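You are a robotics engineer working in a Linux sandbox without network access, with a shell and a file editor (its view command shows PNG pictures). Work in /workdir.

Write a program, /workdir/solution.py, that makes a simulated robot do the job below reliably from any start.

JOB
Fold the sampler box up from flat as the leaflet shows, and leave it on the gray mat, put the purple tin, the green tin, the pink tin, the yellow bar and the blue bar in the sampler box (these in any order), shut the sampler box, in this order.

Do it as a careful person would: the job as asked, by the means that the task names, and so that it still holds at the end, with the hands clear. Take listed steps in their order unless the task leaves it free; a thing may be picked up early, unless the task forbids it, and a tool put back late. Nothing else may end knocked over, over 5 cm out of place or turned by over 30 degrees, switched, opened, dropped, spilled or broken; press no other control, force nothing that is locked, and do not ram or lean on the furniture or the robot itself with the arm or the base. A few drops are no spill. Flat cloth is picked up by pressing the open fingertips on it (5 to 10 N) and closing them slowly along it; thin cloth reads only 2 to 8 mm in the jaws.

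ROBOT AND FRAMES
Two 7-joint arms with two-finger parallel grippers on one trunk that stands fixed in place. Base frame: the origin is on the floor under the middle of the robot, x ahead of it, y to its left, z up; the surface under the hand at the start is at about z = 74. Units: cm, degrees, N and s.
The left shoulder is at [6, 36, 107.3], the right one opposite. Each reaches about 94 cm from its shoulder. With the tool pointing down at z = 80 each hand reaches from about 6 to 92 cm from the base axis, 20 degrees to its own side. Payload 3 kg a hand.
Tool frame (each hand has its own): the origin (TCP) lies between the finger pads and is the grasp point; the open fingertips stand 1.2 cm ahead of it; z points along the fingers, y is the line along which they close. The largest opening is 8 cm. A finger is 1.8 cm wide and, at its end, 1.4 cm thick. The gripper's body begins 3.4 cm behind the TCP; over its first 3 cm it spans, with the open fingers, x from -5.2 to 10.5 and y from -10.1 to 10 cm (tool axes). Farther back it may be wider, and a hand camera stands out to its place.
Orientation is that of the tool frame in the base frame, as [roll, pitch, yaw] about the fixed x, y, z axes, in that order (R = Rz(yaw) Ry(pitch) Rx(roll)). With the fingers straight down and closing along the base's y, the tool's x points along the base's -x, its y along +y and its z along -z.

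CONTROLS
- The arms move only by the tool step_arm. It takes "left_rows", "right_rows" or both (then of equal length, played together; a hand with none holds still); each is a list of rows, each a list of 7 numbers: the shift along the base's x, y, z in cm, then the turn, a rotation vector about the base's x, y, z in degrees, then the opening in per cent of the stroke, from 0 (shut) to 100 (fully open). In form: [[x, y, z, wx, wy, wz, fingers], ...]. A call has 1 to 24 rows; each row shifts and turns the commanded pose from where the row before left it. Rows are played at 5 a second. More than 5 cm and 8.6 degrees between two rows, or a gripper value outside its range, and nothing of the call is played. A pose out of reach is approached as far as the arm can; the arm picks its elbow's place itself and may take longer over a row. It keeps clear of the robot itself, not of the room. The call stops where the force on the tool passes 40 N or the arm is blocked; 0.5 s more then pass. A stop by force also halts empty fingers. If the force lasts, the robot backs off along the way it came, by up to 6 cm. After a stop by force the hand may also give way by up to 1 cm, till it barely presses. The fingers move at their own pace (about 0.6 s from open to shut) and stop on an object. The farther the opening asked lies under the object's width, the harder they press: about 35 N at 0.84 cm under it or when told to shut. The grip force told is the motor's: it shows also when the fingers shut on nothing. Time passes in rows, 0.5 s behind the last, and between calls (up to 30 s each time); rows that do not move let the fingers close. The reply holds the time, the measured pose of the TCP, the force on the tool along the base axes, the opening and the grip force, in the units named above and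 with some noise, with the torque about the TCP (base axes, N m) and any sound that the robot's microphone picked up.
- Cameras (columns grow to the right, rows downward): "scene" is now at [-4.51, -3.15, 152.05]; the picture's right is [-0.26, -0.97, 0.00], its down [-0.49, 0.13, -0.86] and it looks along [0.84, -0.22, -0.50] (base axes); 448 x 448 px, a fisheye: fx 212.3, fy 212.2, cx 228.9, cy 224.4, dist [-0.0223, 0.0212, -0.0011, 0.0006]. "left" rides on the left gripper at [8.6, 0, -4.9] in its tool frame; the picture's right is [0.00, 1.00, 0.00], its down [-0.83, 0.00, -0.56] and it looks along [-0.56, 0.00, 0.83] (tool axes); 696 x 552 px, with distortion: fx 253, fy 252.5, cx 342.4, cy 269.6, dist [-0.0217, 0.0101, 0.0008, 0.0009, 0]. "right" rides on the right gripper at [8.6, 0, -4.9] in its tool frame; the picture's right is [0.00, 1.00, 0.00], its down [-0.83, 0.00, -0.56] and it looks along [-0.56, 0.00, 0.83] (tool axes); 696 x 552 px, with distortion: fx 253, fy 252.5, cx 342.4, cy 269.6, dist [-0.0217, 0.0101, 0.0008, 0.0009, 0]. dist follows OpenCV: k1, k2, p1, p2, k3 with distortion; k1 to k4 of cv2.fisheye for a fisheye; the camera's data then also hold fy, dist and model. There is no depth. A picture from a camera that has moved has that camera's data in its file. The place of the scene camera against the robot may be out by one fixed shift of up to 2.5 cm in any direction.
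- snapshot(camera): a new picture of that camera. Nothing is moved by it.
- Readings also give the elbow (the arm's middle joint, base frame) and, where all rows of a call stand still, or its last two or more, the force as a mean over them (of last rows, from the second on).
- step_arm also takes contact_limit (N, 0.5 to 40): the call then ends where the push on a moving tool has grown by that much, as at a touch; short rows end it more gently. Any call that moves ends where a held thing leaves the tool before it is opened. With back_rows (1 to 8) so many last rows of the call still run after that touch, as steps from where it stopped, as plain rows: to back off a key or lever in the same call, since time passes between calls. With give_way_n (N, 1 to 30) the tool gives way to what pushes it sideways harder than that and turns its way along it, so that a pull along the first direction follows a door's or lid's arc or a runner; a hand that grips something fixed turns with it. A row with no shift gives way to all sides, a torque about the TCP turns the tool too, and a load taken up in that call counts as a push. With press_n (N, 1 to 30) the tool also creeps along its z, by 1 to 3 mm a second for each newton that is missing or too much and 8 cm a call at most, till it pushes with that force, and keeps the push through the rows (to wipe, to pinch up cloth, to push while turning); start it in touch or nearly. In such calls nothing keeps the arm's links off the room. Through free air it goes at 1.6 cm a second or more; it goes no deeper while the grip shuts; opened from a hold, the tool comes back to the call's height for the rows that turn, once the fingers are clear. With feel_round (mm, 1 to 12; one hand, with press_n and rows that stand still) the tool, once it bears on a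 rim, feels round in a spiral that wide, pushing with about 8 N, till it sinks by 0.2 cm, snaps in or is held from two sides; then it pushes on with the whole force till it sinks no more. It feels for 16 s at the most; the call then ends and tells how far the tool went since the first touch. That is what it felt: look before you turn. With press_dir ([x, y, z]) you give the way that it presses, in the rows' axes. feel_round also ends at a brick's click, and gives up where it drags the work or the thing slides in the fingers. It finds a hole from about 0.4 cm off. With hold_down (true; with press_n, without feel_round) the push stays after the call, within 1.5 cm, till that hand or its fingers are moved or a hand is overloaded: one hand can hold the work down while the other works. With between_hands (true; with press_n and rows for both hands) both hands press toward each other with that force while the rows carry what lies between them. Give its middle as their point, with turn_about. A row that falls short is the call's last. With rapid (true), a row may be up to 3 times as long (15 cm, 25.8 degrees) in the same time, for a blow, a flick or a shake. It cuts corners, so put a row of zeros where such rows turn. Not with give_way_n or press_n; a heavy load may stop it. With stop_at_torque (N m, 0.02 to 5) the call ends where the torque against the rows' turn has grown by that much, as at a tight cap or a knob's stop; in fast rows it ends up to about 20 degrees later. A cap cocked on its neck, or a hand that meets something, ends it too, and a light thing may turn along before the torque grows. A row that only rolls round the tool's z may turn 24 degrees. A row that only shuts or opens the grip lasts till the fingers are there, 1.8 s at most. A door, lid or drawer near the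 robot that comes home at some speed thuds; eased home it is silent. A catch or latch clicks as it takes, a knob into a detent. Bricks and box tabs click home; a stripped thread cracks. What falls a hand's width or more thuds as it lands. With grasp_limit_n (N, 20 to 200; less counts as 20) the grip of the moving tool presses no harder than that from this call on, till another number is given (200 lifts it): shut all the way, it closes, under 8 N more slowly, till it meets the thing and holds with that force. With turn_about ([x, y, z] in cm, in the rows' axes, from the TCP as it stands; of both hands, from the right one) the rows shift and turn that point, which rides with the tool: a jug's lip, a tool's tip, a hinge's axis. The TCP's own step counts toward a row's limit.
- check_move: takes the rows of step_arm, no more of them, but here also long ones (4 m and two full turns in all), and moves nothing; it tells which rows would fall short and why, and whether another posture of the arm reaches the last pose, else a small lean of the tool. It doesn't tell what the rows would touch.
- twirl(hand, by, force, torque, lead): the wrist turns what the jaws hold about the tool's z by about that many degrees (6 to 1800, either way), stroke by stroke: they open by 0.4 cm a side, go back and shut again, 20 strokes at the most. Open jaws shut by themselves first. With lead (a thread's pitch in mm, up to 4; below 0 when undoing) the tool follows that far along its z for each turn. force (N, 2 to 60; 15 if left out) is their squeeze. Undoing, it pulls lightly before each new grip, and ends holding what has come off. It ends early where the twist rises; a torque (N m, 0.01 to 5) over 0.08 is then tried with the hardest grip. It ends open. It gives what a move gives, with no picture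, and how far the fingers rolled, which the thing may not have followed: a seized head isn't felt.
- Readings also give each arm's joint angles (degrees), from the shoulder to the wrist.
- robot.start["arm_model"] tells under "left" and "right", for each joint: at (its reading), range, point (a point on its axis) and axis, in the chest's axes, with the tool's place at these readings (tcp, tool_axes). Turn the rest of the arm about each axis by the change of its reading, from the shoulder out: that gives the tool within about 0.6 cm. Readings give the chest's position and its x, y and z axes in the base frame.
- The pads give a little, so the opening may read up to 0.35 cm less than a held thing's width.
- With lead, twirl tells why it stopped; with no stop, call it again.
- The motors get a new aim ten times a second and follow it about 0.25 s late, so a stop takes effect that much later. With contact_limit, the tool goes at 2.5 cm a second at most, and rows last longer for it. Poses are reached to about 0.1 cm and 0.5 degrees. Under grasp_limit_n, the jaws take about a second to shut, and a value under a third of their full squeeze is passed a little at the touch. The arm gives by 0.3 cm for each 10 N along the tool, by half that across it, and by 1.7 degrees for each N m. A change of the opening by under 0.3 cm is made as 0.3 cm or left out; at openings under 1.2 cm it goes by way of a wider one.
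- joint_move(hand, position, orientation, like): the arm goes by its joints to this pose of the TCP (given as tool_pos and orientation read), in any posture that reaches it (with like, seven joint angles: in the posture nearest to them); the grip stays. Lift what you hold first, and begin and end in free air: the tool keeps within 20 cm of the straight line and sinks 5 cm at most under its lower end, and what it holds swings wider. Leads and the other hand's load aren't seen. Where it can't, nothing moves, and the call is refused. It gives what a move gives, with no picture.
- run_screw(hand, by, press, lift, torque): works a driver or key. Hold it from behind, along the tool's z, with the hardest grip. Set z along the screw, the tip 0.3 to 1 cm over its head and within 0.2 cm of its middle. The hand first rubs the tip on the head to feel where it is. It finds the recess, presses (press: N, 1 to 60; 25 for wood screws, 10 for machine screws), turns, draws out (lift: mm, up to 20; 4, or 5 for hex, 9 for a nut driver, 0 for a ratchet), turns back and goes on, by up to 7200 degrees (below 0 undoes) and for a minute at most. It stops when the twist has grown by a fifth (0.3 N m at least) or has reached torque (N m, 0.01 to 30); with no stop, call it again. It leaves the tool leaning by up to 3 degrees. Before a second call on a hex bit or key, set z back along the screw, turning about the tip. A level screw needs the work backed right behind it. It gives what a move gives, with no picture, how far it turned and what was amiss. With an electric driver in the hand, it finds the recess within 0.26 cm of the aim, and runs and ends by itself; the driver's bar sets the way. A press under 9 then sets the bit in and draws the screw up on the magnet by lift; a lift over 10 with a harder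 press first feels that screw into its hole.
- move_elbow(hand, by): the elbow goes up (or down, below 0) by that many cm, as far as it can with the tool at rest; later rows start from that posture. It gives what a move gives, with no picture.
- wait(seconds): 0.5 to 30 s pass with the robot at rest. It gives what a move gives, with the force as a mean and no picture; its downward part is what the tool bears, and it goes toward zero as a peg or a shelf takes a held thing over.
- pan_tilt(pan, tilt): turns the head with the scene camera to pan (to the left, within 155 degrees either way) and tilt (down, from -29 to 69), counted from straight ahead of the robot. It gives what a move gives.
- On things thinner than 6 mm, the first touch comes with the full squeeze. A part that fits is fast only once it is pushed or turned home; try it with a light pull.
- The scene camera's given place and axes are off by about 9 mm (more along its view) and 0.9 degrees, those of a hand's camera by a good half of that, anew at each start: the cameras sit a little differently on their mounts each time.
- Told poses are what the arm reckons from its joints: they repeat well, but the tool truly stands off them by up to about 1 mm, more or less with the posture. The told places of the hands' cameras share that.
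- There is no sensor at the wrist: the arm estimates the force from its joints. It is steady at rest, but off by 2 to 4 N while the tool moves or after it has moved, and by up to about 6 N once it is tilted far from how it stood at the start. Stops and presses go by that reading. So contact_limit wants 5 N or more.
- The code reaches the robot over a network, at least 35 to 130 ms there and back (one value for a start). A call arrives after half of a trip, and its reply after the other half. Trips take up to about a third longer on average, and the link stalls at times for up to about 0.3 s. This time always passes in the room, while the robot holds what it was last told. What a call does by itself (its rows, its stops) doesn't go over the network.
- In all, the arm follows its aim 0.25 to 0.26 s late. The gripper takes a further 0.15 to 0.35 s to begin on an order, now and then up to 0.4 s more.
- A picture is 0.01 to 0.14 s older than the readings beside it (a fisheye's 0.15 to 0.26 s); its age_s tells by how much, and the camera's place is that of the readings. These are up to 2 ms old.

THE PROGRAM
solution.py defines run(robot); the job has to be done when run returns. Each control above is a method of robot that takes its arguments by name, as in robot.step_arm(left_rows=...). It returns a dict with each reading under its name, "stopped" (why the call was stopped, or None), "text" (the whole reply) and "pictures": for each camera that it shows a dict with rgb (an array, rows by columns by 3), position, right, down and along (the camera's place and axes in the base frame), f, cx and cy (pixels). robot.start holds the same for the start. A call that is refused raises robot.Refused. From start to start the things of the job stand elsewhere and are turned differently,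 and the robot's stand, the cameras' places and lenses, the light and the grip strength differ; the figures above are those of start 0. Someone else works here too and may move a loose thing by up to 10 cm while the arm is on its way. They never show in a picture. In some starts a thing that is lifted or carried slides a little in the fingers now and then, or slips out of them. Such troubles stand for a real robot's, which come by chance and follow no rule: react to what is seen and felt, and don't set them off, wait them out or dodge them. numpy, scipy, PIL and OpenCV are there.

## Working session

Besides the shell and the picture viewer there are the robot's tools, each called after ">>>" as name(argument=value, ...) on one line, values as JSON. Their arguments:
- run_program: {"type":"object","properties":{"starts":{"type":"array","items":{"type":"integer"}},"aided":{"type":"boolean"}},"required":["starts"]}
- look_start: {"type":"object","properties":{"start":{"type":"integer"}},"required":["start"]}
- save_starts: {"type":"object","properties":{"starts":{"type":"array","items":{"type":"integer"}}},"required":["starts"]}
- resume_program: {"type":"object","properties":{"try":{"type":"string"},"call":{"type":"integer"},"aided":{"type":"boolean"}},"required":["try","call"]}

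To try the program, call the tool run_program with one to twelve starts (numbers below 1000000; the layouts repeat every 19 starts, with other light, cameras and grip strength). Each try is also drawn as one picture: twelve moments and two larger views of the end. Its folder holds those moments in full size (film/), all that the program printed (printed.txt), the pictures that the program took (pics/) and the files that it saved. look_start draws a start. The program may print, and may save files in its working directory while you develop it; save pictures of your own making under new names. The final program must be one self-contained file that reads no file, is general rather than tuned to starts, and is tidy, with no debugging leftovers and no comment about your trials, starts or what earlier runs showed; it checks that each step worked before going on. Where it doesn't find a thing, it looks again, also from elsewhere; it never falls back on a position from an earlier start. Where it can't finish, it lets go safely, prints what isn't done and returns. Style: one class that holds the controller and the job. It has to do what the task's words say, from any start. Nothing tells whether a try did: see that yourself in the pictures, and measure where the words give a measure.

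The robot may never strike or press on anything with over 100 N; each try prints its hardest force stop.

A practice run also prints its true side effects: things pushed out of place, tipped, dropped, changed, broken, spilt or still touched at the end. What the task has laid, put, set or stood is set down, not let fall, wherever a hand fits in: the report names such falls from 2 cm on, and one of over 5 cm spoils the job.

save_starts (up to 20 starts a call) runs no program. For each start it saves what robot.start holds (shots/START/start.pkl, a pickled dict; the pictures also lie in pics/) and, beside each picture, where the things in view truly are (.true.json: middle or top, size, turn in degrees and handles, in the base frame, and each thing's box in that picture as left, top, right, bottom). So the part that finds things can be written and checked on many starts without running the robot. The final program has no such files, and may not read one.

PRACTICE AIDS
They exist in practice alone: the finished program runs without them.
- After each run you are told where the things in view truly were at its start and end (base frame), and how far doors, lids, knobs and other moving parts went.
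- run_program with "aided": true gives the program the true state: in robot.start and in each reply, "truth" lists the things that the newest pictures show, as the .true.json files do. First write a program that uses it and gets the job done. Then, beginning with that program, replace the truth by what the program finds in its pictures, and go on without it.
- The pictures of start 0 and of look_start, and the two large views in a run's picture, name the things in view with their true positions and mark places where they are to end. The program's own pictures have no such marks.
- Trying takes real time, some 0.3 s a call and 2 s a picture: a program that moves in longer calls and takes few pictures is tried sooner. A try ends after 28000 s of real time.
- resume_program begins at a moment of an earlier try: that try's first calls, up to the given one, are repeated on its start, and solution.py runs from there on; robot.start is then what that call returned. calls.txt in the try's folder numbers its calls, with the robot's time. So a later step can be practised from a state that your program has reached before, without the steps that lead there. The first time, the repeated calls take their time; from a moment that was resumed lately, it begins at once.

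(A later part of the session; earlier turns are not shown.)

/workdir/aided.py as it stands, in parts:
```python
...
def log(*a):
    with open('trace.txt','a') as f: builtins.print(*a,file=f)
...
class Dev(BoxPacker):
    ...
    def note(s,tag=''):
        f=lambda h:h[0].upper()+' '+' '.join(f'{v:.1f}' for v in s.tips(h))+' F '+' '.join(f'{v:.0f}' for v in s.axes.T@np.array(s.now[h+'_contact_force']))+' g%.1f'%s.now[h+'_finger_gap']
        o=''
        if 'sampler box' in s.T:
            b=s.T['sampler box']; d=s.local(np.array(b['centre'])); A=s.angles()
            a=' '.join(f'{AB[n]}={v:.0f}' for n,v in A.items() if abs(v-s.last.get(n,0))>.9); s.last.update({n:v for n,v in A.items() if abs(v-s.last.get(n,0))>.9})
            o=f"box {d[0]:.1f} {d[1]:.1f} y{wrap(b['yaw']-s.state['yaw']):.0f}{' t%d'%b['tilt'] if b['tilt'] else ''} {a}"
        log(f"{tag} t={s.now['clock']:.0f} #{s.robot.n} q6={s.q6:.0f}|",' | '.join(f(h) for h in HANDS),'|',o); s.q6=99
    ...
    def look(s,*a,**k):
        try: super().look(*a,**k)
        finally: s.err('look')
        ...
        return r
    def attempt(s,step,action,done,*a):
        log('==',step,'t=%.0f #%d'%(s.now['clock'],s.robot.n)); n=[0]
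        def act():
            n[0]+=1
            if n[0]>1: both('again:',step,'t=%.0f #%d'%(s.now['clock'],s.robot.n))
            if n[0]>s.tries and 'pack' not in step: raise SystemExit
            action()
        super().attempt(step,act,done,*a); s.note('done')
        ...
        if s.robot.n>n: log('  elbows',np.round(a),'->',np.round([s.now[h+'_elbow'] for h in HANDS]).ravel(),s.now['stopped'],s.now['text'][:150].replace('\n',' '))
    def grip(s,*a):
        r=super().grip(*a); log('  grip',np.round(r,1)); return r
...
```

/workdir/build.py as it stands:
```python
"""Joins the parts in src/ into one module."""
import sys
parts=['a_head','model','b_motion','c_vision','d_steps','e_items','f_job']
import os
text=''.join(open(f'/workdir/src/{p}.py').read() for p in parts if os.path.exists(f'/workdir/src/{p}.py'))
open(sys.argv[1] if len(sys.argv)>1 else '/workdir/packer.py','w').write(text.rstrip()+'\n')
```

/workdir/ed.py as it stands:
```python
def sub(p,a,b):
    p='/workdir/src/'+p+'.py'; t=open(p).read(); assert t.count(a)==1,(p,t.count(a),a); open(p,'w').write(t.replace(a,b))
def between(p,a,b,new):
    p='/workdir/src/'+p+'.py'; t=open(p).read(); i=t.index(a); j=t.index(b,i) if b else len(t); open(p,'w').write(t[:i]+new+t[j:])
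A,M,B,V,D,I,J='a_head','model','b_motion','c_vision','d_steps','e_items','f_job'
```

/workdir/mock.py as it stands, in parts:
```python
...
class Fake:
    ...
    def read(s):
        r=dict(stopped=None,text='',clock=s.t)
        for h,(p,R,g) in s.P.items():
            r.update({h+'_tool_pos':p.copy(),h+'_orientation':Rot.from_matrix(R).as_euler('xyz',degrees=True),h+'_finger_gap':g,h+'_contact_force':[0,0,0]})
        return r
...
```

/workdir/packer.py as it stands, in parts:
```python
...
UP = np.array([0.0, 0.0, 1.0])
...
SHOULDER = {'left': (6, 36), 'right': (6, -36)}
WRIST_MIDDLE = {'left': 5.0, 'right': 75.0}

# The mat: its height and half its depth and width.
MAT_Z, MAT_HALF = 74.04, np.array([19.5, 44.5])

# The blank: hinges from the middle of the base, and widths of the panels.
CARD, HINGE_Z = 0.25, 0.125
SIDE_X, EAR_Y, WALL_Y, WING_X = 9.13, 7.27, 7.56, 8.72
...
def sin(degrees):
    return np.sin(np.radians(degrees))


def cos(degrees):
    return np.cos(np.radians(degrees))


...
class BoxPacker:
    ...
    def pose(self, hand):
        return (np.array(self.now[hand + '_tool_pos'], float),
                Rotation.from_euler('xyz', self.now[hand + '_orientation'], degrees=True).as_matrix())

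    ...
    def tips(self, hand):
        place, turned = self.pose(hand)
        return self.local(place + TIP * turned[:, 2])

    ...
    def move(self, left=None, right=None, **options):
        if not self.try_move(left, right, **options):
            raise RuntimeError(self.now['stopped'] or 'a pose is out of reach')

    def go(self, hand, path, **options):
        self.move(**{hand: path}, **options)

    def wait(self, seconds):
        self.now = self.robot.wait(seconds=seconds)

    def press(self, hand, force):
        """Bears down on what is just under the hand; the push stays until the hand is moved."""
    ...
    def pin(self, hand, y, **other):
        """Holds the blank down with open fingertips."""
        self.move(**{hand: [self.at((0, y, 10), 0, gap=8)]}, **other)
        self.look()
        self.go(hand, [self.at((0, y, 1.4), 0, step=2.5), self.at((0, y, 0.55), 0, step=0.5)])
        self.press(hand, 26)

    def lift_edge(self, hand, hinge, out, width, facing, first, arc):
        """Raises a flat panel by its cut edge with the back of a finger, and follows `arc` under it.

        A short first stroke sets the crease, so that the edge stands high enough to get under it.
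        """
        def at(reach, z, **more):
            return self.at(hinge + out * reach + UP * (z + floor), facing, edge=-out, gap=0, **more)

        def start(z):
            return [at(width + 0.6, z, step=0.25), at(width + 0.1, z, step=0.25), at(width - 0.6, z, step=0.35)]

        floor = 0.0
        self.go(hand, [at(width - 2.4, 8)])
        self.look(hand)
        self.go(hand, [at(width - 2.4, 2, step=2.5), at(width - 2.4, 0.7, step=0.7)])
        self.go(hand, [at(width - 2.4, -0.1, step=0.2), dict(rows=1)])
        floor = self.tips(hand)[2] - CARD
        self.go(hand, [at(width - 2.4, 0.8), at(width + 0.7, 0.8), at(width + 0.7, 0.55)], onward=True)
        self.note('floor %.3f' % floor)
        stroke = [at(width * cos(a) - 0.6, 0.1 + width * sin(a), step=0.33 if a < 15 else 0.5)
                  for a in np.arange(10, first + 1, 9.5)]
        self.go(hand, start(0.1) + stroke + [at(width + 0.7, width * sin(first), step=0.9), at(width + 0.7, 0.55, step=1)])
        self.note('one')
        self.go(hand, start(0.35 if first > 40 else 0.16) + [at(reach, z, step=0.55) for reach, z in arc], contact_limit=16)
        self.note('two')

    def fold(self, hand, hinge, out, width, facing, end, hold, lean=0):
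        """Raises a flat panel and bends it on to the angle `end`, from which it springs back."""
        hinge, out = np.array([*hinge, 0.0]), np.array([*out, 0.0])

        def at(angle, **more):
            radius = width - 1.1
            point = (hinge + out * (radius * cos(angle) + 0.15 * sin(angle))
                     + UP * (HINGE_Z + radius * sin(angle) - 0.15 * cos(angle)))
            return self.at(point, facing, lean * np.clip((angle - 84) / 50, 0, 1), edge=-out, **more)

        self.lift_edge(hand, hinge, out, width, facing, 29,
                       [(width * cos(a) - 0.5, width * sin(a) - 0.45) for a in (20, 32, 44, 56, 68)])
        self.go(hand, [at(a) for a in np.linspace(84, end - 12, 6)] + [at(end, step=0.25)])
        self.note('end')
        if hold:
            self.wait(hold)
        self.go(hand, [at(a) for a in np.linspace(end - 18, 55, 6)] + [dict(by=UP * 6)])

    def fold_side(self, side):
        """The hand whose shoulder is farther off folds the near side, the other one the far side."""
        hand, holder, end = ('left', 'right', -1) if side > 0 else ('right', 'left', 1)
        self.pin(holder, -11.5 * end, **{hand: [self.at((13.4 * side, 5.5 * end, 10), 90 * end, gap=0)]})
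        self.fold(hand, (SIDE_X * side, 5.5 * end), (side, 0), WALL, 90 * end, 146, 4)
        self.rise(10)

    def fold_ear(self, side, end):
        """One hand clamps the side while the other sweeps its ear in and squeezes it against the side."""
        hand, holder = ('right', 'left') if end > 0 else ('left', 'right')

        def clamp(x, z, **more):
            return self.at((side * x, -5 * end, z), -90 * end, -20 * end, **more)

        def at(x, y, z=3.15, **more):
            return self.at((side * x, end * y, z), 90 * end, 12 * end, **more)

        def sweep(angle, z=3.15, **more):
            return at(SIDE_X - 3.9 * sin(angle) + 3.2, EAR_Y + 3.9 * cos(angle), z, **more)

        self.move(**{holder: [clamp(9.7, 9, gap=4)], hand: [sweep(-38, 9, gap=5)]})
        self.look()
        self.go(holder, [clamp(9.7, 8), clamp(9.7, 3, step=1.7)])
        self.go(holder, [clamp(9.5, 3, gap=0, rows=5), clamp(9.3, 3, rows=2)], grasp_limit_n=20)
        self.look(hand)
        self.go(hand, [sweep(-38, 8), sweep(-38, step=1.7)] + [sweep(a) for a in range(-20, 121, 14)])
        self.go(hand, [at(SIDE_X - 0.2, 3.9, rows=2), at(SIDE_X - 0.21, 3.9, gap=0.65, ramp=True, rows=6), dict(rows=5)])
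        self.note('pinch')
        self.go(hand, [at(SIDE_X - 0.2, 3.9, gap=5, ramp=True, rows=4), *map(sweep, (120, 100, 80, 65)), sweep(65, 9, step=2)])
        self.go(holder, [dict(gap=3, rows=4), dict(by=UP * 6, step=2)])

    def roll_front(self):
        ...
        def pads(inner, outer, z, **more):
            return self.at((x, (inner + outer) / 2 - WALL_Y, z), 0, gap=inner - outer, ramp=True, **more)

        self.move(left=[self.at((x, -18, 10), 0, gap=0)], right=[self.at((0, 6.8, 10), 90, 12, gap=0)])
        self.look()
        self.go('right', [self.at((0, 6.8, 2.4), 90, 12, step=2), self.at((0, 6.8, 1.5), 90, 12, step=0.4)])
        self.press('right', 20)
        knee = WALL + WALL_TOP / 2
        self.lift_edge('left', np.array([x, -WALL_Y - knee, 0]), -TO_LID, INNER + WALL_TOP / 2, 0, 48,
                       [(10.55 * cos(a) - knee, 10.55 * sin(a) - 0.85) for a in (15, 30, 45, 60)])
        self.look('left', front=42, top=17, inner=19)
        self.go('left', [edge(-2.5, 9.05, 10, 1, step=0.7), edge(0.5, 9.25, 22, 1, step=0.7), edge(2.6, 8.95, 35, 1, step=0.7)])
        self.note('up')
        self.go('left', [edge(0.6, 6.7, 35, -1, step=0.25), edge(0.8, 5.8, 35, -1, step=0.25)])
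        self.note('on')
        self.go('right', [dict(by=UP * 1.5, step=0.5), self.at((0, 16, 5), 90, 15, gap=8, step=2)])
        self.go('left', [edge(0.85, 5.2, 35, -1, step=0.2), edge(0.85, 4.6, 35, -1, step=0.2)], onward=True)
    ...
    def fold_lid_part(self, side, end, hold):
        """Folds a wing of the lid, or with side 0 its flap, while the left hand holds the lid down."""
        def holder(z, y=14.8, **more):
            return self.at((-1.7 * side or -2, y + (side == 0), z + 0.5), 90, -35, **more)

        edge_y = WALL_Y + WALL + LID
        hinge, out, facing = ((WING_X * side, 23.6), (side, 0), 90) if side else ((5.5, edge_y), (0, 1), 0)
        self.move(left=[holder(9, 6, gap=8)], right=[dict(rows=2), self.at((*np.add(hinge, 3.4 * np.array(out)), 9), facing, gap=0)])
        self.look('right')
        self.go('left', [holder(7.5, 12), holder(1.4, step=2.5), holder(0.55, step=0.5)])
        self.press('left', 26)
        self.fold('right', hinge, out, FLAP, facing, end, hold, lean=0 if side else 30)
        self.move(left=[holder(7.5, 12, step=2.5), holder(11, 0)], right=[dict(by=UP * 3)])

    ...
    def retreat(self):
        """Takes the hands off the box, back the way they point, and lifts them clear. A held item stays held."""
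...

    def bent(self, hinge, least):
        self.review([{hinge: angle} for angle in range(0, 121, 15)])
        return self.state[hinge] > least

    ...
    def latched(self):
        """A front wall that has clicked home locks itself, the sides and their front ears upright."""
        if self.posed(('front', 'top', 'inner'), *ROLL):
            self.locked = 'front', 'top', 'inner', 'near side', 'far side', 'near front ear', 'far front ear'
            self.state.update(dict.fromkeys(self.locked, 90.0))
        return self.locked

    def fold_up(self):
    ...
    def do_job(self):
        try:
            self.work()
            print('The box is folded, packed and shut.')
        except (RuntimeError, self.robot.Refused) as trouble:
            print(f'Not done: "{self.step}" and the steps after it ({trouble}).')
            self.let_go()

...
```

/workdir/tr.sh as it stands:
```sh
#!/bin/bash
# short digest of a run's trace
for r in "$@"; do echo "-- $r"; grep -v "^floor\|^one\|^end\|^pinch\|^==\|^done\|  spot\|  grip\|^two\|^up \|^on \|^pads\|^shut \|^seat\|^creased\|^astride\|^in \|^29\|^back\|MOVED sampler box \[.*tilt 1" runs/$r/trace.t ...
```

```bash
cd /workdir && python3 - <<'E'
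from ed import *
sub(A,"WRIST_MIDDLE = {'left': 5.0, 'right': 75.0}\n","WRIST_MIDDLE = {'left': 5.0, 'right': 75.0}\n\n# Joint angles of the right arm with its elbow outward, which keeps its wrist away from the left one.\nELBOW_OUT = [-28.0, 31.0, 42.0, 142.0, -20.0, 12.0, -62.0]\n")
sub(B,"    def wait(self, seconds):","""    def swing(self, hand, stop, posture):
        \"\"\"Goes to a stop in free air by the joints, and ends in the posture nearest to the given one.\"\"\"
        orientation = Rotation.from_matrix(stop['turned']).as_euler('xyz', degrees=True)
        self.now = self.robot.joint_move(hand=hand, position=stop['place'].tolist(), orientation=orientation.tolist(), like=posture)
        if self.now['stopped']:
            raise RuntimeError(self.now['stopped'])

    def wait(self, seconds):""")
sub(D,"""        self.move(**{holder: [clamp(9.7, 9, gap=4)], hand: [sweep(-38, 9, gap=5)]})
""","""        self.swing('right', sweep(-38, 12) if hand == 'right' else clamp(9.7, 12), ELBOW_OUT)
        self.move(**{holder: [clamp(9.7, 9, gap=4)], hand: [sweep(-38, 9, gap=5)]})
""")
sub(D,"""self.at((0, y, 0.55), 0, step=0.5)])
        self.press(hand, 26)""","""self.at((0, y, 0.55), 0, step=0.5)])
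        self.press(hand, 23)""")
sub(D,"self.press('left', 26)","self.press('left', 23)")
between(D,"    def lift_edge(","    def fold(self",'''    def lift_edge(self, hand, name, hinge, out, width, facing, first, arc):
        """Raises a flat panel by its cut edge with the back of a finger, and follows `arc` under it.

        Unless the edge stands up already, the hand feels for the card's height, and a short first stroke sets the
        crease, so that the finger then gets under it.
        """
        def at(reach, z, **more):
            return self.at(hinge + out * reach + UP * (z + floor), facing, edge=-out, gap=0, **more)

        def start(z):
            return [at(width + 0.6, z, step=0.25), at(width + 0.1, z, step=0.25), at(width - 0.6, z, step=0.35)]

        floor, flat = 0.0, self.state[name] < 25
        self.go(hand, [at(width - 2.4, 8)])
        self.look(hand)
        if flat:
            self.go(hand, [at(width - 2.4, 2, step=2), at(width - 2.4, 0.7, step=0.7)])
            self.go(hand, [at(width - 2.4, -0.1, step=0.2), dict(rows=1)])
            floor = self.tips(hand)[2] - CARD
            self.go(hand, [at(width - 2.4, 0.8), at(width + 0.7, 0.8), at(width + 0.7, 0.55)], onward=True)
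            self.note('floor %.3f' % floor)
            stroke = [at(width * cos(a) - 0.6, 0.1 + width * sin(a), step=0.33 if a < 15 else 0.5)
                      for a in np.arange(10, first + 1, 9.5)]
            self.go(hand, start(0.1) + stroke + [at(width + 0.7, width * sin(first), step=0.9), at(width + 0.7, 0.55, step=1)])
            self.note('one')
        else:
            self.go(hand, [at(width + 0.7, 8), at(width + 0.7, 2, step=2), at(width + 0.7, 0.55, step=0.7)])
        self.go(hand, start(0.16 if flat and first < 40 else 0.35) + [at(reach, z, step=0.55) for reach, z in arc], contact_limit=16)
        self.note('two')

''')
sub(D,"def fold(self, hand, hinge,","def fold(self, hand, name, hinge,")
sub(D,"self.lift_edge(hand, hinge, out,","self.lift_edge(hand, name, hinge, out,")
sub(D,"self.fold(hand, (SIDE_X","self.fold(hand, 'near side' if side > 0 else 'far side', (SIDE_X")
sub(D,"self.lift_edge('left', np.array","self.lift_edge('left', 'front', np.array")
sub(D,"self.fold('right', hinge,","self.fold('right', ('flap', 'near wing', 'far wing')[side], hinge,")
between(J,"    def attempt(","    def bent(",'''    def safely(self, action):
        """What the action gives; where it goes wrong, the hands back off and it gives None."""
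        try:
            return action()
        except (RuntimeError, self.robot.Refused) as trouble:
            print(f'{self.step}: {trouble}')
            self.retreat()

    def check(self, question):
        for _ in range(3):
            answer = self.safely(question)
            if answer is not None:
                return answer
        raise RuntimeError('it cannot be checked')

    def attempt(self, step, action, done, tries=4):
        """Does a step and checks it, and tries again where it went wrong."""
        self.step = step
        for _ in range(tries):
            self.safely(action)
            if self.check(done):
                return
        raise RuntimeError(f'it did not work in {tries} tries')

''')
sub(J,"        return self.locked\n","        return bool(self.locked)\n")
E
python3 build.py; cat > solution.py <<'E'
import sys
sys.path.insert(0,'/workdir')
from aided import *
def run(robot):
    s=Dev(robot); s.tries=3
    try: s.do_job()
    except SystemExit: print('aborted')
E
python3 - <<'E'
t=open('/workdir/aided.py').read()
t=t.replace("    def grip(s,*a):","""    def swing(s,h,stop,like):
        t=s.now['clock']; super().swing(h,stop,like); log('  swing %.1f s'%(s.now['clock']-t),np.round(s.now[h+'_joint angles']),np.round(s.pose(h)[0]-stop['place'],2))
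    def grip(s,*a):""")
open('/workdir/aided.py','w').write(t)
E
sed -i 's/\^taken\\|//; s/"^floor/"^down\\|^taken\\|^77\\|  swing\\|click\\|^floor/' tr.sh; ./tr.sh 056_start49
```

```text
-- 056_start49
  elbows [[ 25.  27. 132.]
 [ 18. -44. 136.]] -> [ 25.  27. 132.  18. -42. 137.] None clock: 206.1 left_tool_pos: [54.49, -1.96, 89.23] left_orientation: [-179.8, 0.0, 90.9] left_contact_force: [-0.7, 0
>> The box is folded, packed and shut.
 nS=73 fS=81 fFE=94 fBE=105 nFE=91 nBE=108 FW=88 WT=77 IW=98 nW=95 fW=98 FL=61 BW=32 LID=-1 BW=89 LID=89 FL=88
```

>>> run_program(starts=[42,50,51,52,53,54], aided=true)

```text
start 42: the program ran to its end; ended at 681 s after 438 calls; force stops 1, the hardest at 40 N; side effects: none; picture: runs/057_start42/film.png
truly, at the start (base frame, cm): sampler box middle [51.2, -7.1, 74.2], turned 152.0 degrees; gray mat top [52.1, -1.0, 74.0], turned -90.0 degrees; purple tin middle [51.0, 32.4, 75.9], turned 132.0 degrees; sampler box inside top [51.1, -7.3, 74.3], turned 152.0 degrees; green tin middle [57.7, 38.4, 75.9], turned 132.0 degrees; pink tin middle [64.5, 44.4, 75.9], turned 132.0 degrees; yellow bar middle [59.0, 29.4, 75.9], turned 132.0 degrees; blue bar middle [66.5, 36.0, 75.9], turned 132.0 degrees; sampler box front wall middle [55.9, 1.9, 74.2], turned to -0.0 degrees (shut 90.0, open 0.0); sampler box wall top middle [57.3, 4.5, 74.2], turned to -0.0 degrees (shut 90.0, open 0.0); sampler box inner wall middle [58.6, 7.0, 74.2], turned to -0.0 degrees (shut 90.0, open 0.0); sampler box left front ear middle [66.3, -3.6, 74.2], turned to -0.0 degrees (shut 90.0, open 0.0); sampler box left side middle [61.6, -12.6, 74.2], turned to -0.0 degrees (shut 90.0, open 0.0); sampler box right front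 ear middle [45.5, 7.3, 74.2], turned to -0.0 degrees (shut 90.0, open 0.0); sampler box right side middle [40.8, -1.7, 74.2], turned to 0.0 degrees (shut 90.0, open 0.0); sampler box back wall middle [46.5, -16.2, 74.2], turned to -0.0 degrees (shut 90.0, open 0.0)
truly, at the end (base frame, cm): sampler box middle [55.0, -3.3, 74.2], turned -179.0 degrees; sampler box wall top middle [54.9, 4.0, 79.4], turned to 88.0 degrees (shut 90.0, open 0.0); sampler box front wall middle [54.9, 4.2, 76.8], turned to 89.5 degrees (shut 90.0, open 0.0); sampler box lid flap middle [54.9, 3.2, 77.3], turned to 88.1 degrees (shut 90.0, open 0.0); sampler box lid middle [55.1, -4.0, 79.4], turned to 91.7 degrees (shut 90.0, open 0.0); sampler box right side middle [45.9, -3.5, 76.8], turned to 89.2 degrees (shut 90.0, open 0.0); sampler box left side middle [64.2, -3.2, 76.8], turned to 89.2 degrees (shut 90.0, open 0.0); guest towel middle [69.6, -50.2, 75.9], its own corners [[64.0, -39.3, 74.3], [62.4, -53.2, 75.9], [58.6, -61.2, 74.7], [71.5, -40.6, 79.0]], 33% lying open; sampler box back wall middle [55.2, -11.0, 76.8], turned to 88.0 degrees (shut 90.0, open 0.0); box leaflet middle [80.1, -1.0, 87.3], turned -90.0 degrees; cream prep board middle [60.2, 35.6, 74.5], turned 132.0 degrees
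truly, parts that move: sampler box front wall turns from 90 (shut) to 0 (open) degrees: -0 at the start, -0 to 90.5 on the way, 89.5 at the end; sampler box wall top turns from 90 (shut) to 0 (open) degrees: -0 at the start, -0.1 to 97.2 on the way, 88 at the end; sampler box inner wall turns from 90 (shut) to 0 (open) degrees: -0 at the start, -0 to 108.4 on the way, 91.2 at the end; sampler box left front ear turns from 90 (shut) to 0 (open) degrees: -0 at the start, -9.9 to 172 on the way, 89.6 at the end; sampler box left side turns from 90 (shut) to 0 (open) degrees: -0 at the start, -0 to 140.7 on the way, 89.2 at the end; sampler box right front ear turns from 90 (shut) to 0 (open) degrees: -0 at the start, -8.6 to 172 on the way, 89.6 at the end; sampler box right side turns from 90 (shut) to 0 (open) degrees: 0 at the start, 0 to 140.1 on the way, 89.2 at the end; sampler box back wall turns from 90 (shut) to 0 (open) degrees: -0 at the start, -0.2 to 90.6 on the way, 88 at the end
fold the near front ear: stopped in row 9 (right hand): the force on the tool passed its limit at 40 N (the readings are from after the stop); the commanded pose is now the measured one
again: fold the near front ear t=209 #153
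The box is folded, packed and shut.

start 50: the program ran to its end; ended at 412 s after 257 calls; force stops 0; side effects: none; picture: runs/057_start50/film.png
truly, at the start (base frame, cm): sampler box middle [63.9, -7.5, 74.2], turned 154.0 degrees; gray mat top [67.1, -1.0, 74.0], turned -90.0 degrees; purple tin middle [62.6, 33.2, 75.9], turned 136.0 degrees; sampler box inside top [63.8, -7.6, 74.3], turned 154.0 degrees; green tin middle [68.8, 39.7, 75.9], turned 136.0 degrees; pink tin middle [75.1, 46.2, 75.9], turned 136.0 degrees; yellow bar middle [70.9, 30.8, 75.9], turned 136.0 degrees; blue bar middle [77.8, 38.0, 75.9], turned 136.0 degrees; sampler box left side middle [74.4, -12.7, 74.2], turned to -0.0 degrees (shut 90.0, open 0.0); sampler box left back ear middle [69.9, -21.8, 74.2], turned to 0.0 degrees (shut 90.0, open 0.0); sampler box back wall middle [59.4, -16.7, 74.2], turned to -0.0 degrees (shut 90.0, open 0.0); sampler box left front ear middle [78.9, -3.5, 74.2], turned to -0.0 degrees (shut 90.0, open 0.0); sampler box front wall middle [68.3, 1.7, 74.2], turned to -0.0 degrees (shut 90.0, open 0.0); sampler box wall top middle [69.6, 4.3, 74.2], turned to -0.0 degrees (shut 90.0, open 0.0); sampler box lid middle [55.1, -25.4, 74.2], turned to -0.0 degrees (shut 90.0, open 0.0); sampler box left lid wing middle [64.6, -30.5, 74.2], turned to 0.0 degrees (shut 90.0, open 0.0)
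truly, at the end (base frame, cm): sampler box middle [61.5, -7.7, 74.2], turned 178.0 degrees; gray mat top [67.1, -1.0, 74.0], turned -90.0 degrees; purple tin middle [62.6, 33.2, 75.9], turned 136.0 degrees; sampler box inside top [61.5, -7.9, 74.3], turned 178.0 degrees; green tin middle [68.8, 39.7, 75.9], turned 136.0 degrees; pink tin middle [75.1, 46.2, 75.9], turned 136.0 degrees; yellow bar middle [70.9, 30.8, 75.9], turned 136.0 degrees; blue bar middle [77.8, 38.0, 75.9], turned 136.0 degrees; sampler box inner wall middle [61.8, 2.0, 79.3], turned to 53.2 degrees (shut 90.0, open 0.0); sampler box wall top middle [61.9, 4.1, 77.5], turned to 55.4 degrees (shut 90.0, open 0.0); sampler box front wall middle [61.8, 2.0, 75.7], turned to 35.5 degrees (shut 90.0, open 0.0); sampler box right front ear middle [55.1, 0.3, 77.2], turned to 78.3 degrees (shut 90.0, open 0.0); sampler box lid middle [60.8, -27.7, 74.2], turned to 0.1 degrees (shut 90.0, open 0.0); sampler box left front ear middle [68.3, -0.9, 77.2], turned to 93.7 degrees (shut 90.0, open 0.0); sampler box lid flap middle [60.5, -37.0, 74.2], turned to 0.0 degrees (shut 90.0, open 0.0); sampler box back wall middle [61.1, -17.9, 74.2], turned to -0.2 degrees (shut 90.0, open 0.0)
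truly, parts that move: sampler box left side turns from 90 (shut) to 0 (open) degrees: -0 at the start, -0 to 140.7 on the way, 87.1 at the end; sampler box left back ear turns from 90 (shut) to 0 (open) degrees: 0 at the start, -9.8 to 172 on the way, 93.8 at the end; sampler box back wall turns from 90 (shut) to 0 (open) degrees: -0 at the start, -0.3 to -0 on the way, -0.2 at the end; sampler box left front ear turns from 90 (shut) to 0 (open) degrees: -0 at the start, -9.8 to 172 on the way, 93.7 at the end; sampler box front wall turns from 90 (shut) to 0 (open) degrees: -0 at the start, -0 to 90.5 on the way, 35.5 at the end; sampler box wall top turns from 90 (shut) to 0 (open) degrees: -0 at the start, -0.1 to 98.5 on the way, 55.4 at the end; sampler box lid turns from 90 (shut) to 0 (open) degrees: -0 at the start, -0 to 0.2 on the way, 0.1 at the end; sampler box left lid wing turns from 90 (shut) to 0 (open) degrees: 0 at the start, 0 to 0.1 on the way, 0.1 at the end
again: fold the near side t=72 #52
fold the front: the front wall did not click home
again: fold the front t=320 #203
fold the front: stopped in row 10 (left hand): the force on the tool changed by as much as was asked; the commanded pose now lies on the row's line, as far along as the tool got
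again: fold the front t=366 #230
fold the front: stopped in row 11 (left hand): the force on the tool changed by as much as was asked; the commanded pose now lies on the row's line, as far along as the tool got
again: fold the front t=412 #257
aborted

start 51: the program ran to its end; ended at 718 s after 437 calls; force stops 0; side effects: none; picture: runs/057_start51/film.png
truly, at the start (base frame, cm): sampler box middle [48.4, -10.4, 74.2], turned 170.0 degrees; gray mat top [52.1, -11.0, 74.0], turned -90.0 degrees; purple tin middle [56.9, 32.3, 75.9], turned 70.0 degrees; sampler box inside top [48.4, -10.6, 74.3], turned 170.0 degrees; green tin middle [65.3, 29.2, 75.9], turned 70.0 degrees; pink tin middle [73.8, 26.2, 75.9], turned 70.0 degrees; yellow bar middle [58.1, 23.8, 75.9], turned 70.0 degrees; blue bar middle [67.5, 20.4, 75.9], turned 70.0 degrees; sampler box left side middle [60.0, -12.6, 74.2], turned to -0.0 degrees (shut 90.0, open 0.0); sampler box left front ear middle [61.8, -2.5, 74.2], turned to -0.0 degrees (shut 90.0, open 0.0); box leaflet middle [80.1, -11.0, 87.3], turned -90.0 degrees; sampler box left back ear middle [58.2, -22.5, 74.2], turned to 0.0 degrees (shut 90.0, open 0.0); sampler box front wall middle [50.3, -0.4, 74.2], turned to -0.0 degrees (shut 90.0, open 0.0); sampler box wall top middle [50.8, 2.5, 74.2], turned to -0.0 degrees (shut 90.0, open 0.0); sampler box back wall middle [46.6, -20.5, 74.2], turned to -0.0 degrees (shut 90.0, open 0.0); sampler box inner wall middle [51.3, 5.3, 74.2], turned to -0.0 degrees (shut 90.0, open 0.0)
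truly, at the end (base frame, cm): sampler box wall top middle [55.8, -5.5, 79.4], turned to 88.3 degrees (shut 90.0, open 0.0); sampler box front wall middle [55.8, -5.2, 76.8], turned to 89.5 degrees (shut 90.0, open 0.0); sampler box lid flap middle [55.8, -6.2, 77.2], turned to 87.6 degrees (shut 90.0, open 0.0); sampler box lid middle [55.9, -13.4, 79.4], turned to 92.2 degrees (shut 90.0, open 0.0); sampler box right side middle [46.7, -12.9, 76.8], turned to 89.2 degrees (shut 90.0, open 0.0); sampler box left side middle [65.0, -12.7, 76.8], turned to 89.2 degrees (shut 90.0, open 0.0); guest towel middle [69.6, -60.2, 75.9], its own corners [[64.0, -49.3, 74.3], [62.4, -63.2, 75.9], [58.6, -71.2, 74.7], [71.5, -50.6, 79.0]], 33% lying open; sampler box back wall middle [56.0, -20.5, 76.8], turned to 87.7 degrees (shut 90.0, open 0.0); box leaflet middle [80.1, -11.0, 87.3], turned -90.0 degrees; cream prep board middle [64.1, 25.7, 74.5], turned 70.0 degrees
truly, parts that move: sampler box left side turns from 90 (shut) to 0 (open) degrees: -0 at the start, -0 to 141.8 on the way, 89.2 at the end; sampler box left front ear turns from 90 (shut) to 0 (open) degrees: -0 at the start, -12.1 to 172 on the way, 89.6 at the end; sampler box left back ear turns from 90 (shut) to 0 (open) degrees: 0 at the start, -12.1 to 172 on the way, 90 at the end; sampler box front wall turns from 90 (shut) to 0 (open) degrees: -0 at the start, -0 to 90.6 on the way, 89.5 at the end; sampler box wall top turns from 90 (shut) to 0 (open) degrees: -0 at the start, -0.4 to 97.9 on the way, 88.3 at the end; sampler box back wall turns from 90 (shut) to 0 (open) degrees: -0 at the start, -0.5 to 90.6 on the way, 87.7 at the end; sampler box inner wall turns from 90 (shut) to 0 (open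) degrees: -0 at the start, -0 to 107.1 on the way, 90.9 at the end; sampler box left lid wing turns from 90 (shut) to 0 (open) degrees: 0 at the start, 0 to 168.1 on the way, 94.4 at the end
again: fold the near side t=70 #52
fold the front: a pose is out of reach
again: fold the front t=294 #186
The box is folded, packed and shut.

start 52: the program ran to its end; ended at 626 s after 374 calls; force stops 0; side effects: none; picture: runs/057_start52/film.png
truly, at the start (base frame, cm): sampler box middle [56.4, -2.6, 74.2], turned -165.0 degrees; gray mat top [57.1, -6.0, 74.0], turned -90.0 degrees; purple tin middle [54.8, 36.3, 75.9], turned 80.0 degrees; sampler box inside top [56.4, -2.7, 74.3], turned -165.0 degrees; green tin middle [63.7, 34.7, 75.9], turned 80.0 degrees; pink tin middle [72.5, 33.0, 75.9], turned 80.0 degrees; yellow bar middle [57.4, 28.1, 75.9], turned 80.0 degrees; blue bar middle [67.2, 26.3, 75.9], turned 80.0 degrees; cream prep board middle [63.0, 31.0, 74.5], turned 80.0 degrees; sampler box right side middle [45.0, -5.5, 74.2], turned to -0.0 degrees (shut 90.0, open 0.0); sampler box right back ear middle [47.5, -15.4, 74.2], turned to 0.0 degrees (shut 90.0, open 0.0); sampler box back wall middle [58.9, -12.5, 74.2], turned to -0.0 degrees (shut 90.0, open 0.0); sampler box right front ear middle [42.4, 4.3, 74.2], turned to -0.0 degrees (shut 90.0, open 0.0); sampler box front wall middle [53.8, 7.3, 74.2], turned to -0.0 degrees (shut 90.0, open 0.0); sampler box right lid wing middle [51.0, -24.9, 74.2], turned to 0.0 degrees (shut 90.0, open 0.0); sampler box wall top middle [53.1, 10.1, 74.2], turned to -0.0 degrees (shut 90.0, open 0.0)
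truly, at the end (base frame, cm): sampler box wall top middle [55.8, 0.0, 79.4], turned to 87.5 degrees (shut 90.0, open 0.0); sampler box lid flap middle [55.8, -0.7, 77.3], turned to 88.3 degrees (shut 90.0, open 0.0); sampler box front wall middle [55.8, 0.3, 76.8], turned to 89.5 degrees (shut 90.0, open 0.0); sampler box lid middle [56.0, -7.9, 79.5], turned to 91.5 degrees (shut 90.0, open 0.0); sampler box right side middle [46.8, -7.5, 76.8], turned to 89.2 degrees (shut 90.0, open 0.0); sampler box left side middle [65.1, -7.2, 76.8], turned to 89.2 degrees (shut 90.0, open 0.0); sampler box back wall middle [56.1, -15.0, 76.8], turned to 88.0 degrees (shut 90.0, open 0.0); guest towel middle [74.6, -55.2, 75.9], its own corners [[69.0, -44.3, 74.3], [67.4, -58.2, 75.9], [63.6, -66.2, 74.7], [76.5, -45.6, 79.0]], 33% lying open; cream prep board middle [63.0, 31.0, 74.5], turned 80.0 degrees; box leaflet middle [85.1, -6.0, 87.3], turned -90.0 degrees
truly, parts that move: sampler box right side turns from 90 (shut) to 0 (open) degrees: -0 at the start, -0 to 141.5 on the way, 89.2 at the end; sampler box right back ear turns from 90 (shut) to 0 (open) degrees: 0 at the start, -11.5 to 172 on the way, 92.8 at the end; sampler box back wall turns from 90 (shut) to 0 (open) degrees: -0 at the start, -0.3 to 90.6 on the way, 88 at the end; sampler box right front ear turns from 90 (shut) to 0 (open) degrees: -0 at the start, -11.5 to 170.7 on the way, 89.6 at the end; sampler box front wall turns from 90 (shut) to 0 (open) degrees: -0 at the start, -0 to 90.6 on the way, 89.5 at the end; sampler box right lid wing turns from 90 (shut) to 0 (open) degrees: 0 at the start, 0 to 168.9 on the way, 94.9 at the end; sampler box wall top turns from 90 (shut) to 0 (open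) degrees: -0 at the start, -0.1 to 93.3 on the way, 87.5 at the end; sampler box lid flap turns from 90 (shut) to 0 (open) degrees: 0 at the start, 0 to 122.6 on the way, 88.3 at the end
The box is folded, packed and shut.

start 53: the program ran to its end; ended at 650 s after 390 calls; force stops 1, the hardest at 40 N; side effects: none; picture: runs/057_start53/film.png
truly, at the start (base frame, cm): sampler box middle [59.2, -16.1, 74.2], turned -171.0 degrees; gray mat top [57.1, -11.0, 74.0], turned -90.0 degrees; purple tin middle [60.4, 15.4, 75.9], turned -115.0 degrees; sampler box inside top [59.2, -16.3, 74.3], turned -171.0 degrees; green tin middle [52.3, 19.3, 75.9], turned -115.0 degrees; pink tin middle [44.1, 23.1, 75.9], turned -115.0 degrees; yellow bar middle [60.0, 24.0, 75.9], turned -115.0 degrees; blue bar middle [51.0, 28.3, 75.9], turned -115.0 degrees; cream prep board middle [53.8, 22.6, 74.5], turned -115.0 degrees; sampler box back wall middle [60.8, -26.2, 74.2], turned to -0.0 degrees (shut 90.0, open 0.0); sampler box right back ear middle [49.2, -28.0, 74.2], turned to 0.0 degrees (shut 90.0, open 0.0); sampler box right side middle [47.5, -18.0, 74.2], turned to -0.0 degrees (shut 90.0, open 0.0); sampler box lid middle [62.3, -35.8, 74.2], turned to 0.0 degrees (shut 90.0, open 0.0); sampler box right lid wing middle [51.8, -37.9, 74.2], turned to 0.0 degrees (shut 90.0, open 0.0); sampler box left back ear middle [72.4, -24.3, 74.2], turned to 0.0 degrees (shut 90.0, open 0.0); sampler box front wall middle [57.5, -6.0, 74.2], turned to -0.0 degrees (shut 90.0, open 0.0)
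truly, at the end (base frame, cm): sampler box middle [55.9, -12.3, 74.2], turned -177.0 degrees; sampler box wall top middle [55.6, -5.0, 79.4], turned to 88.2 degrees (shut 90.0, open 0.0); sampler box lid flap middle [55.6, -5.7, 77.4], turned to 88.1 degrees (shut 90.0, open 0.0); sampler box front wall middle [55.5, -4.7, 76.8], turned to 89.5 degrees (shut 90.0, open 0.0); sampler box lid middle [56.0, -12.9, 79.5], turned to 91.5 degrees (shut 90.0, open 0.0); sampler box right side middle [46.8, -12.8, 76.8], turned to 89.2 degrees (shut 90.0, open 0.0); sampler box left side middle [65.1, -11.8, 76.8], turned to 89.2 degrees (shut 90.0, open 0.0); sampler box back wall middle [56.3, -20.0, 76.8], turned to 87.6 degrees (shut 90.0, open 0.0); cream prep board middle [53.8, 22.6, 74.5], turned -115.0 degrees; guest towel middle [74.6, -60.2, 75.9], its own corners [[69.0, -49.3, 74.3], [67.4, -63.2, 75.9], [63.6, -71.2, 74.7], [76.5, -50.6, 79.0]], 33% lying open; box leaflet middle [85.1, -11.0, 87.3], turned -90.0 degrees
truly, parts that move: sampler box back wall turns from 90 (shut) to 0 (open) degrees: -0 at the start, -0.1 to 90.6 on the way, 87.6 at the end; sampler box right back ear turns from 90 (shut) to 0 (open) degrees: 0 at the start, -5.5 to 172 on the way, 89.5 at the end; sampler box right side turns from 90 (shut) to 0 (open) degrees: -0 at the start, -0 to 138.6 on the way, 89.2 at the end; sampler box lid turns from 90 (shut) to 0 (open) degrees: 0 at the start, -0.3 to 91.5 on the way, 91.5 at the end; sampler box right lid wing turns from 90 (shut) to 0 (open) degrees: 0 at the start, 0 to 166.8 on the way, 93.4 at the end; sampler box left back ear turns from 90 (shut) to 0 (open) degrees: 0 at the start, -9.6 to 172 on the way, 89.5 at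 the end; sampler box front wall turns from 90 (shut) to 0 (open) degrees: -0 at the start, -0 to 90.6 on the way, 89.5 at the end; sampler box lid flap turns from 90 (shut) to 0 (open) degrees: 0 at the start, 0 to 122.5 on the way, 88.1 at the end
fold the near side: stopped in row 16 (right hand): the force on the tool passed its limit at 40 N (the readings are from after the stop); the commanded pose is now the measured one
again: fold the near side t=53 #40
The box is folded, packed and shut.

start 54: the program ran to its end; ended at 618 s after 383 calls; force stops 0; side effects: none; picture: runs/057_start54/film.png
truly, at the start (base frame, cm): sampler box middle [60.3, -7.4, 74.2], turned -164.0 degrees; gray mat top [67.1, -6.0, 74.0], turned -90.0 degrees; purple tin middle [73.9, 38.8, 75.9], turned -10.0 degrees; sampler box inside top [60.4, -7.5, 74.3], turned -164.0 degrees; green tin middle [72.3, 29.9, 75.9], turned -10.0 degrees; pink tin middle [70.7, 21.1, 75.9], turned -10.0 degrees; yellow bar middle [65.7, 36.2, 75.9], turned -10.0 degrees; blue bar middle [63.9, 26.4, 75.9], turned -10.0 degrees; cream prep board middle [68.6, 30.6, 74.5], turned -10.0 degrees; sampler box right front ear middle [46.3, -0.7, 74.2], turned to -0.0 degrees (shut 90.0, open 0.0); sampler box right side middle [49.0, -10.5, 74.2], turned to 0.0 degrees (shut 90.0, open 0.0); sampler box inner wall middle [56.0, 8.0, 74.2], turned to -0.0 degrees (shut 90.0, open 0.0); sampler box wall top middle [56.8, 5.3, 74.2], turned to -0.0 degrees (shut 90.0, open 0.0); sampler box front wall middle [57.6, 2.5, 74.2], turned to -0.0 degrees (shut 90.0, open 0.0); sampler box right back ear middle [51.7, -20.3, 74.2], turned to 0.0 degrees (shut 90.0, open 0.0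); sampler box left front ear middle [68.9, 5.6, 74.2], turned to -0.0 degrees (shut 90.0, open 0.0)
truly, at the end (base frame, cm): sampler box middle [60.2, -7.2, 74.2], turned -180.0 degrees; sampler box wall top middle [60.2, 0.1, 79.4], turned to 88.2 degrees (shut 90.0, open 0.0); sampler box lid flap middle [60.2, -0.6, 77.3], turned to 88.0 degrees (shut 90.0, open 0.0); sampler box front wall middle [60.2, 0.4, 76.8], turned to 89.5 degrees (shut 90.0, open 0.0); sampler box inner wall middle [60.2, -0.2, 76.8], turned to 91.0 degrees (shut 90.0, open 0.0); sampler box lid middle [60.2, -7.8, 79.5], turned to 91.7 degrees (shut 90.0, open 0.0); sampler box right side middle [51.1, -7.2, 76.8], turned to 89.2 degrees (shut 90.0, open 0.0); sampler box left side middle [69.4, -7.2, 76.8], turned to 89.2 degrees (shut 90.0, open 0.0); sampler box back wall middle [60.3, -14.9, 76.8], turned to 87.7 degrees (shut 90.0, open 0.0); cream prep board middle [68.6, 30.6, 74.5], turned -10.0 degrees; guest towel middle [84.6, -55.2, 75.9], its own corners [[79.0, -44.3, 74.3], [77.4, -58.2, 75.9], [73.6, -66.2, 74.7], [86.5, -45.6, 79.0]], 33% lying open; box leaflet middle [95.1, -6.0, 87.3], turned -90.0 degrees
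truly, parts that move: sampler box right front ear turns from 90 (shut) to 0 (open) degrees: -0 at the start, -9 to 172 on the way, 89.6 at the end; sampler box right side turns from 90 (shut) to 0 (open) degrees: 0 at the start, -0.1 to 140.3 on the way, 89.2 at the end; sampler box inner wall turns from 90 (shut) to 0 (open) degrees: -0 at the start, -0 to 107.2 on the way, 91 at the end; sampler box wall top turns from 90 (shut) to 0 (open) degrees: -0 at the start, -0.1 to 97.7 on the way, 88.2 at the end; sampler box front wall turns from 90 (shut) to 0 (open) degrees: -0 at the start, -0 to 90.5 on the way, 89.5 at the end; sampler box right back ear turns from 90 (shut) to 0 (open) degrees: 0 at the start, -9 to 172 on the way, 90.8 at the end; sampler box left front ear turns from 90 (shut) to 0 (open) degrees: -0 at the start, -11.2 to 172 on the way, 89.6 at the end; sampler box right lid wing turns from 90 (shut) to 0 (open) degrees: 0 at the start, 0 to 168.4 on the way, 94.2 at the end
again: fold the near side t=70 #53
fold the near side: the box is not as it was
The box is folded, packed and shut.
```

```bash
cd /workdir; ./tr.sh 057_start{42,50,51,52,53,54}
```

```text
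-- 057_start42
  look L45 76:0.93 at 45.8 -4.2 174.3 err -0.60 0.03 0.6 
  STOP t=198 #145 stopped in row 9 (right hand): the force on the tool passed its limit at 40 N (the readings are from after the stop); the commanded pose is now the me
  at stop t=198 #145 q6=12| L 0.1 -13.9 20.1 F 0 1 -0 g8.0 | R -4.6 16.9 0.3 F 1 0 1 g8.0 | box -2.3 -0.0 y2 
>> fold the near front ear: stopped in row 9 (right hand): the force on the tool passed its limit at 40 N (the readings are from after the stop); the commanded pose is now the
>> again: fold the near front ear t=209 #153
  look L88 70:0.94 at 54.3 -3.9 181.1 err 0.44 0.14 -0.6 nFE 88:96 nS 90:83
  STOP t=329 #226 stopped in row 6 (left hand): the held thing left the tool; the commanded pose is now the measured one
  at stop t=329 #226 q6=17| L 5.8 -7.0 1.1 F 1 2 1 g0.8 | R -0.0 16.0 3.0 F -1 2 1 g8.0 | box -0.1 0.3 y0 FW=90 WT=72 IW=108
  elbows [[ 30.  26. 126.]
 [  7. -32. 140.]] -> [ 27.  22. 128.   7. -32. 140.] None clock: 582.0 left_tool_pos: [55.23, -9.92, 87.3] left_orientation: [-179.9, -0.1, 91.7] left_contact_force: [-0.4, -
  look L141 79:0.93 at 54.9 -3.6 181.9 err 0.02 0.40 -0.2 
>> The box is folded, packed and shut.
 nS=81 fS=82 fFE=92 fBE=106 nFE=-1 nFE=94 nBE=95 FW=88 WT=74 IW=101 nW=95 fW=96 FL=62 BW=30 LID=1 BW=89 LID=89 FL=88
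-- 057_start50
>> again: fold the near side t=72 #52
>> again: fold the front t=320 #203
  look L72 52:0.87 at 61.0 -3.6 176.7 err 0.16 0.65 -0.3 WT 54:66 IW 56:98
  STOP t=357 #224 stopped in row 10 (left hand): the force on the tool changed by as much as was asked; the commanded pose now lies on the row's line, as far along as t
  at stop t=357 #224 q6=20| L 5.7 -7.2 4.4 F 1 -3 5 g5.0 | R -0.2 16.2 0.5 F 3 0 4 g8.0 | box -0.1 1.1 y0 FW=37 WT=67 nFE=94 IW=53 nS=83
>> fold the front: stopped in row 10 (left hand): the force on the tool changed by as much as was asked; the commanded pose now lies on the row's line, as far along as the too
  elbows [[ 26.  28. 132.]
 [ 23. -41. 134.]] -> [ 26.  28. 132.  23. -39. 135.] None clock: 365.9 left_tool_pos: [61.63, 7.86, 89.25] left_orientation: [-179.9, 0.0, 87.5] left_contact_force: [-0.7, 0.
>> again: fold the front t=366 #230
  STOP t=404 #252 stopped in row 11 (left hand): the force on the tool changed by as much as was asked; the commanded pose now lies on the row's line, as far along as t
  at stop t=404 #252 q6=20| L 5.6 -7.4 4.3 F 1 -4 3 g4.4 | R -0.2 16.3 0.5 F 3 -0 2 g8.0 | box -0.2 1.0 y-0 FW=34 WT=69 nFE=96 IW=52 nS=83
>> fold the front: stopped in row 11 (left hand): the force on the tool changed by as much as was asked; the commanded pose now lies on the row's line, as far along as the too
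>> again: fold the front t=412 #257
 nS=7 nS=82 fS=82 fFE=94 fBE=104 nFE=87 nBE=101 FW=88 WT=68 IW=95 FW=39 WT=53 IW=58 FW=35 WT=52 IW=59
-- 057_start51
>> again: fold the near side t=70 #52
  look L28 71:0.84 at 45.7 -14.6 177.1 err -0.01 -0.89 0.2 
  elbows [[ 20.  27. 135.]
 [ 10. -44. 139.]] -> [ 20.  27. 135.  10. -42. 139.] None clock: 161.8 left_tool_pos: [46.76, -1.75, 89.26] left_orientation: [180.0, 0.2, 85.8] left_contact_force: [-0.5, -1
  NOTE left hand out of reach, approached as far as the arm can: row 2 (row 2: the arm would meet the other arm; short by 0.6 cm and 3.0 degrees)
>> fold the front: a pose is out of reach
  MOVED sampler box [ 0.3 -4.7  0. ] tilt 0 t=283
>> again: fold the front t=294 #186
  STOP t=360 #225 stopped in row 7 (left hand): the held thing left the tool; the commanded pose is now the measured one
  at stop t=360 #225 q6=19| L 5.7 -7.0 1.1 F 1 -0 1 g1.2 | R 0.0 16.0 2.8 F 0 1 -3 g8.0 | box -0.2 0.1 y-0 WT=74 IW=101 nS=88
  !! hand clearance 1.0
  !! hand clearance 1.0
  look L131 48:0.90 at 55.5 -13.1 180.5 err -0.45 0.02 0.1 
>> The box is folded, packed and shut.
 nS=64 nS=85 fS=83 fFE=100 fBE=99 nFE=99 nBE=97 FW=19 WT=-2 IW=12 FW=89 WT=89 IW=91 nW=95 fW=97 FL=63 BW=36 LID=-0 BW=88 LID=87 FL=89
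-- 057_start52
  STOP t=270 #162 stopped in row 6 (left hand): the held thing left the tool; the commanded pose is now the measured one
  at stop t=270 #162 q6=19| L 5.7 -7.0 1.1 F 2 1 -0 g1.3 | R 0.1 16.1 2.9 F 1 -0 -1 g8.0 | box -0.0 0.2 y-0 nS=88 WT=72 IW=104
  look L106 48:0.90 at 55.6 -8.0 181.1 err -0.44 0.17 -0.1 
>> The box is folded, packed and shut.
 nS=81 fS=82 fFE=95 fBE=104 nFE=97 nBE=100 FW=88 WT=79 IW=93 nW=96 fW=98 FL=63 BW=32 LID=-1 BW=89 LID=89 FL=88
-- 057_start53
  STOP t=46 #35 stopped in row 16 (right hand): the force on the tool passed its limit at 40 N (the readings are from after the stop); the commanded pose is now the m
  at stop t=46 #35 q6=11| L 14.9 -5.5 2.6 F 1 -1 2 g0.0 | R -0.6 11.6 0.3 F -0 0 -0 g8.0 | box -0.5 -0.0 y0 nBE=1 fBE=1
>> fold the near side: stopped in row 16 (right hand): the force on the tool passed its limit at 40 N (the readings are from after the stop); the commanded pose is now the mea
>> again: fold the near side t=53 #40
  STOP t=293 #174 stopped in row 6 (left hand): the held thing left the tool; the commanded pose is now the measured one
  at stop t=293 #174 q6=22| L 5.8 -7.1 1.2 F -0 -1 0 g1.0 | R 0.0 16.0 3.0 F -1 1 -2 g8.0 | box 0.1 0.1 y-0 nS=88 WT=72 IW=105
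  elbows [[ 20.  21. 132.]
 [ 19. -45. 136.]] -> [ 20.  21. 132.  19. -42. 137.] None clock: 351.3 left_tool_pos: [55.19, -1.8, 89.33] left_orientation: [179.6, 0.2, 92.0] left_contact_force: [0.5, 1.9,
>> The box is folded, packed and shut.
 nS=15 nS=78 fS=82 fFE=97 fBE=97 nFE=100 nBE=99 FW=87 WT=80 IW=95 nW=95 fW=98 FL=61 BW=30 LID=3 BW=89 LID=86 FL=89
-- 057_start54
>> again: fold the near side t=70 #53
  look L27 236:0.70 at 59.8 -8.8 181.5 err -0.06 -0.01 0.2 nS 80:67
  look L28 45:0.47 at 59.8 -8.8 181.5 err -0.16 -0.01 0.2 nS 80:67
>> fold the near side: the box is not as it was
  STOP t=264 #170 stopped in row 7 (left hand): the held thing left the tool; the commanded pose is now the measured one
  at stop t=264 #170 q6=23| L 5.8 -7.0 1.0 F -2 -2 -2 g1.3 | R -0.1 16.0 2.9 F -2 1 0 g8.0 | box -0.2 0.3 y0 IW=107 WT=71 FW=90
>> The box is folded, packed and shut.
 nS=66 nS=73 fS=82 fFE=86 fBE=100 nFE=92 nBE=105 FW=88 WT=80 IW=95 nW=95 fW=97 FL=60 BW=37 LID=1 BW=89 LID=89 FL=88
```

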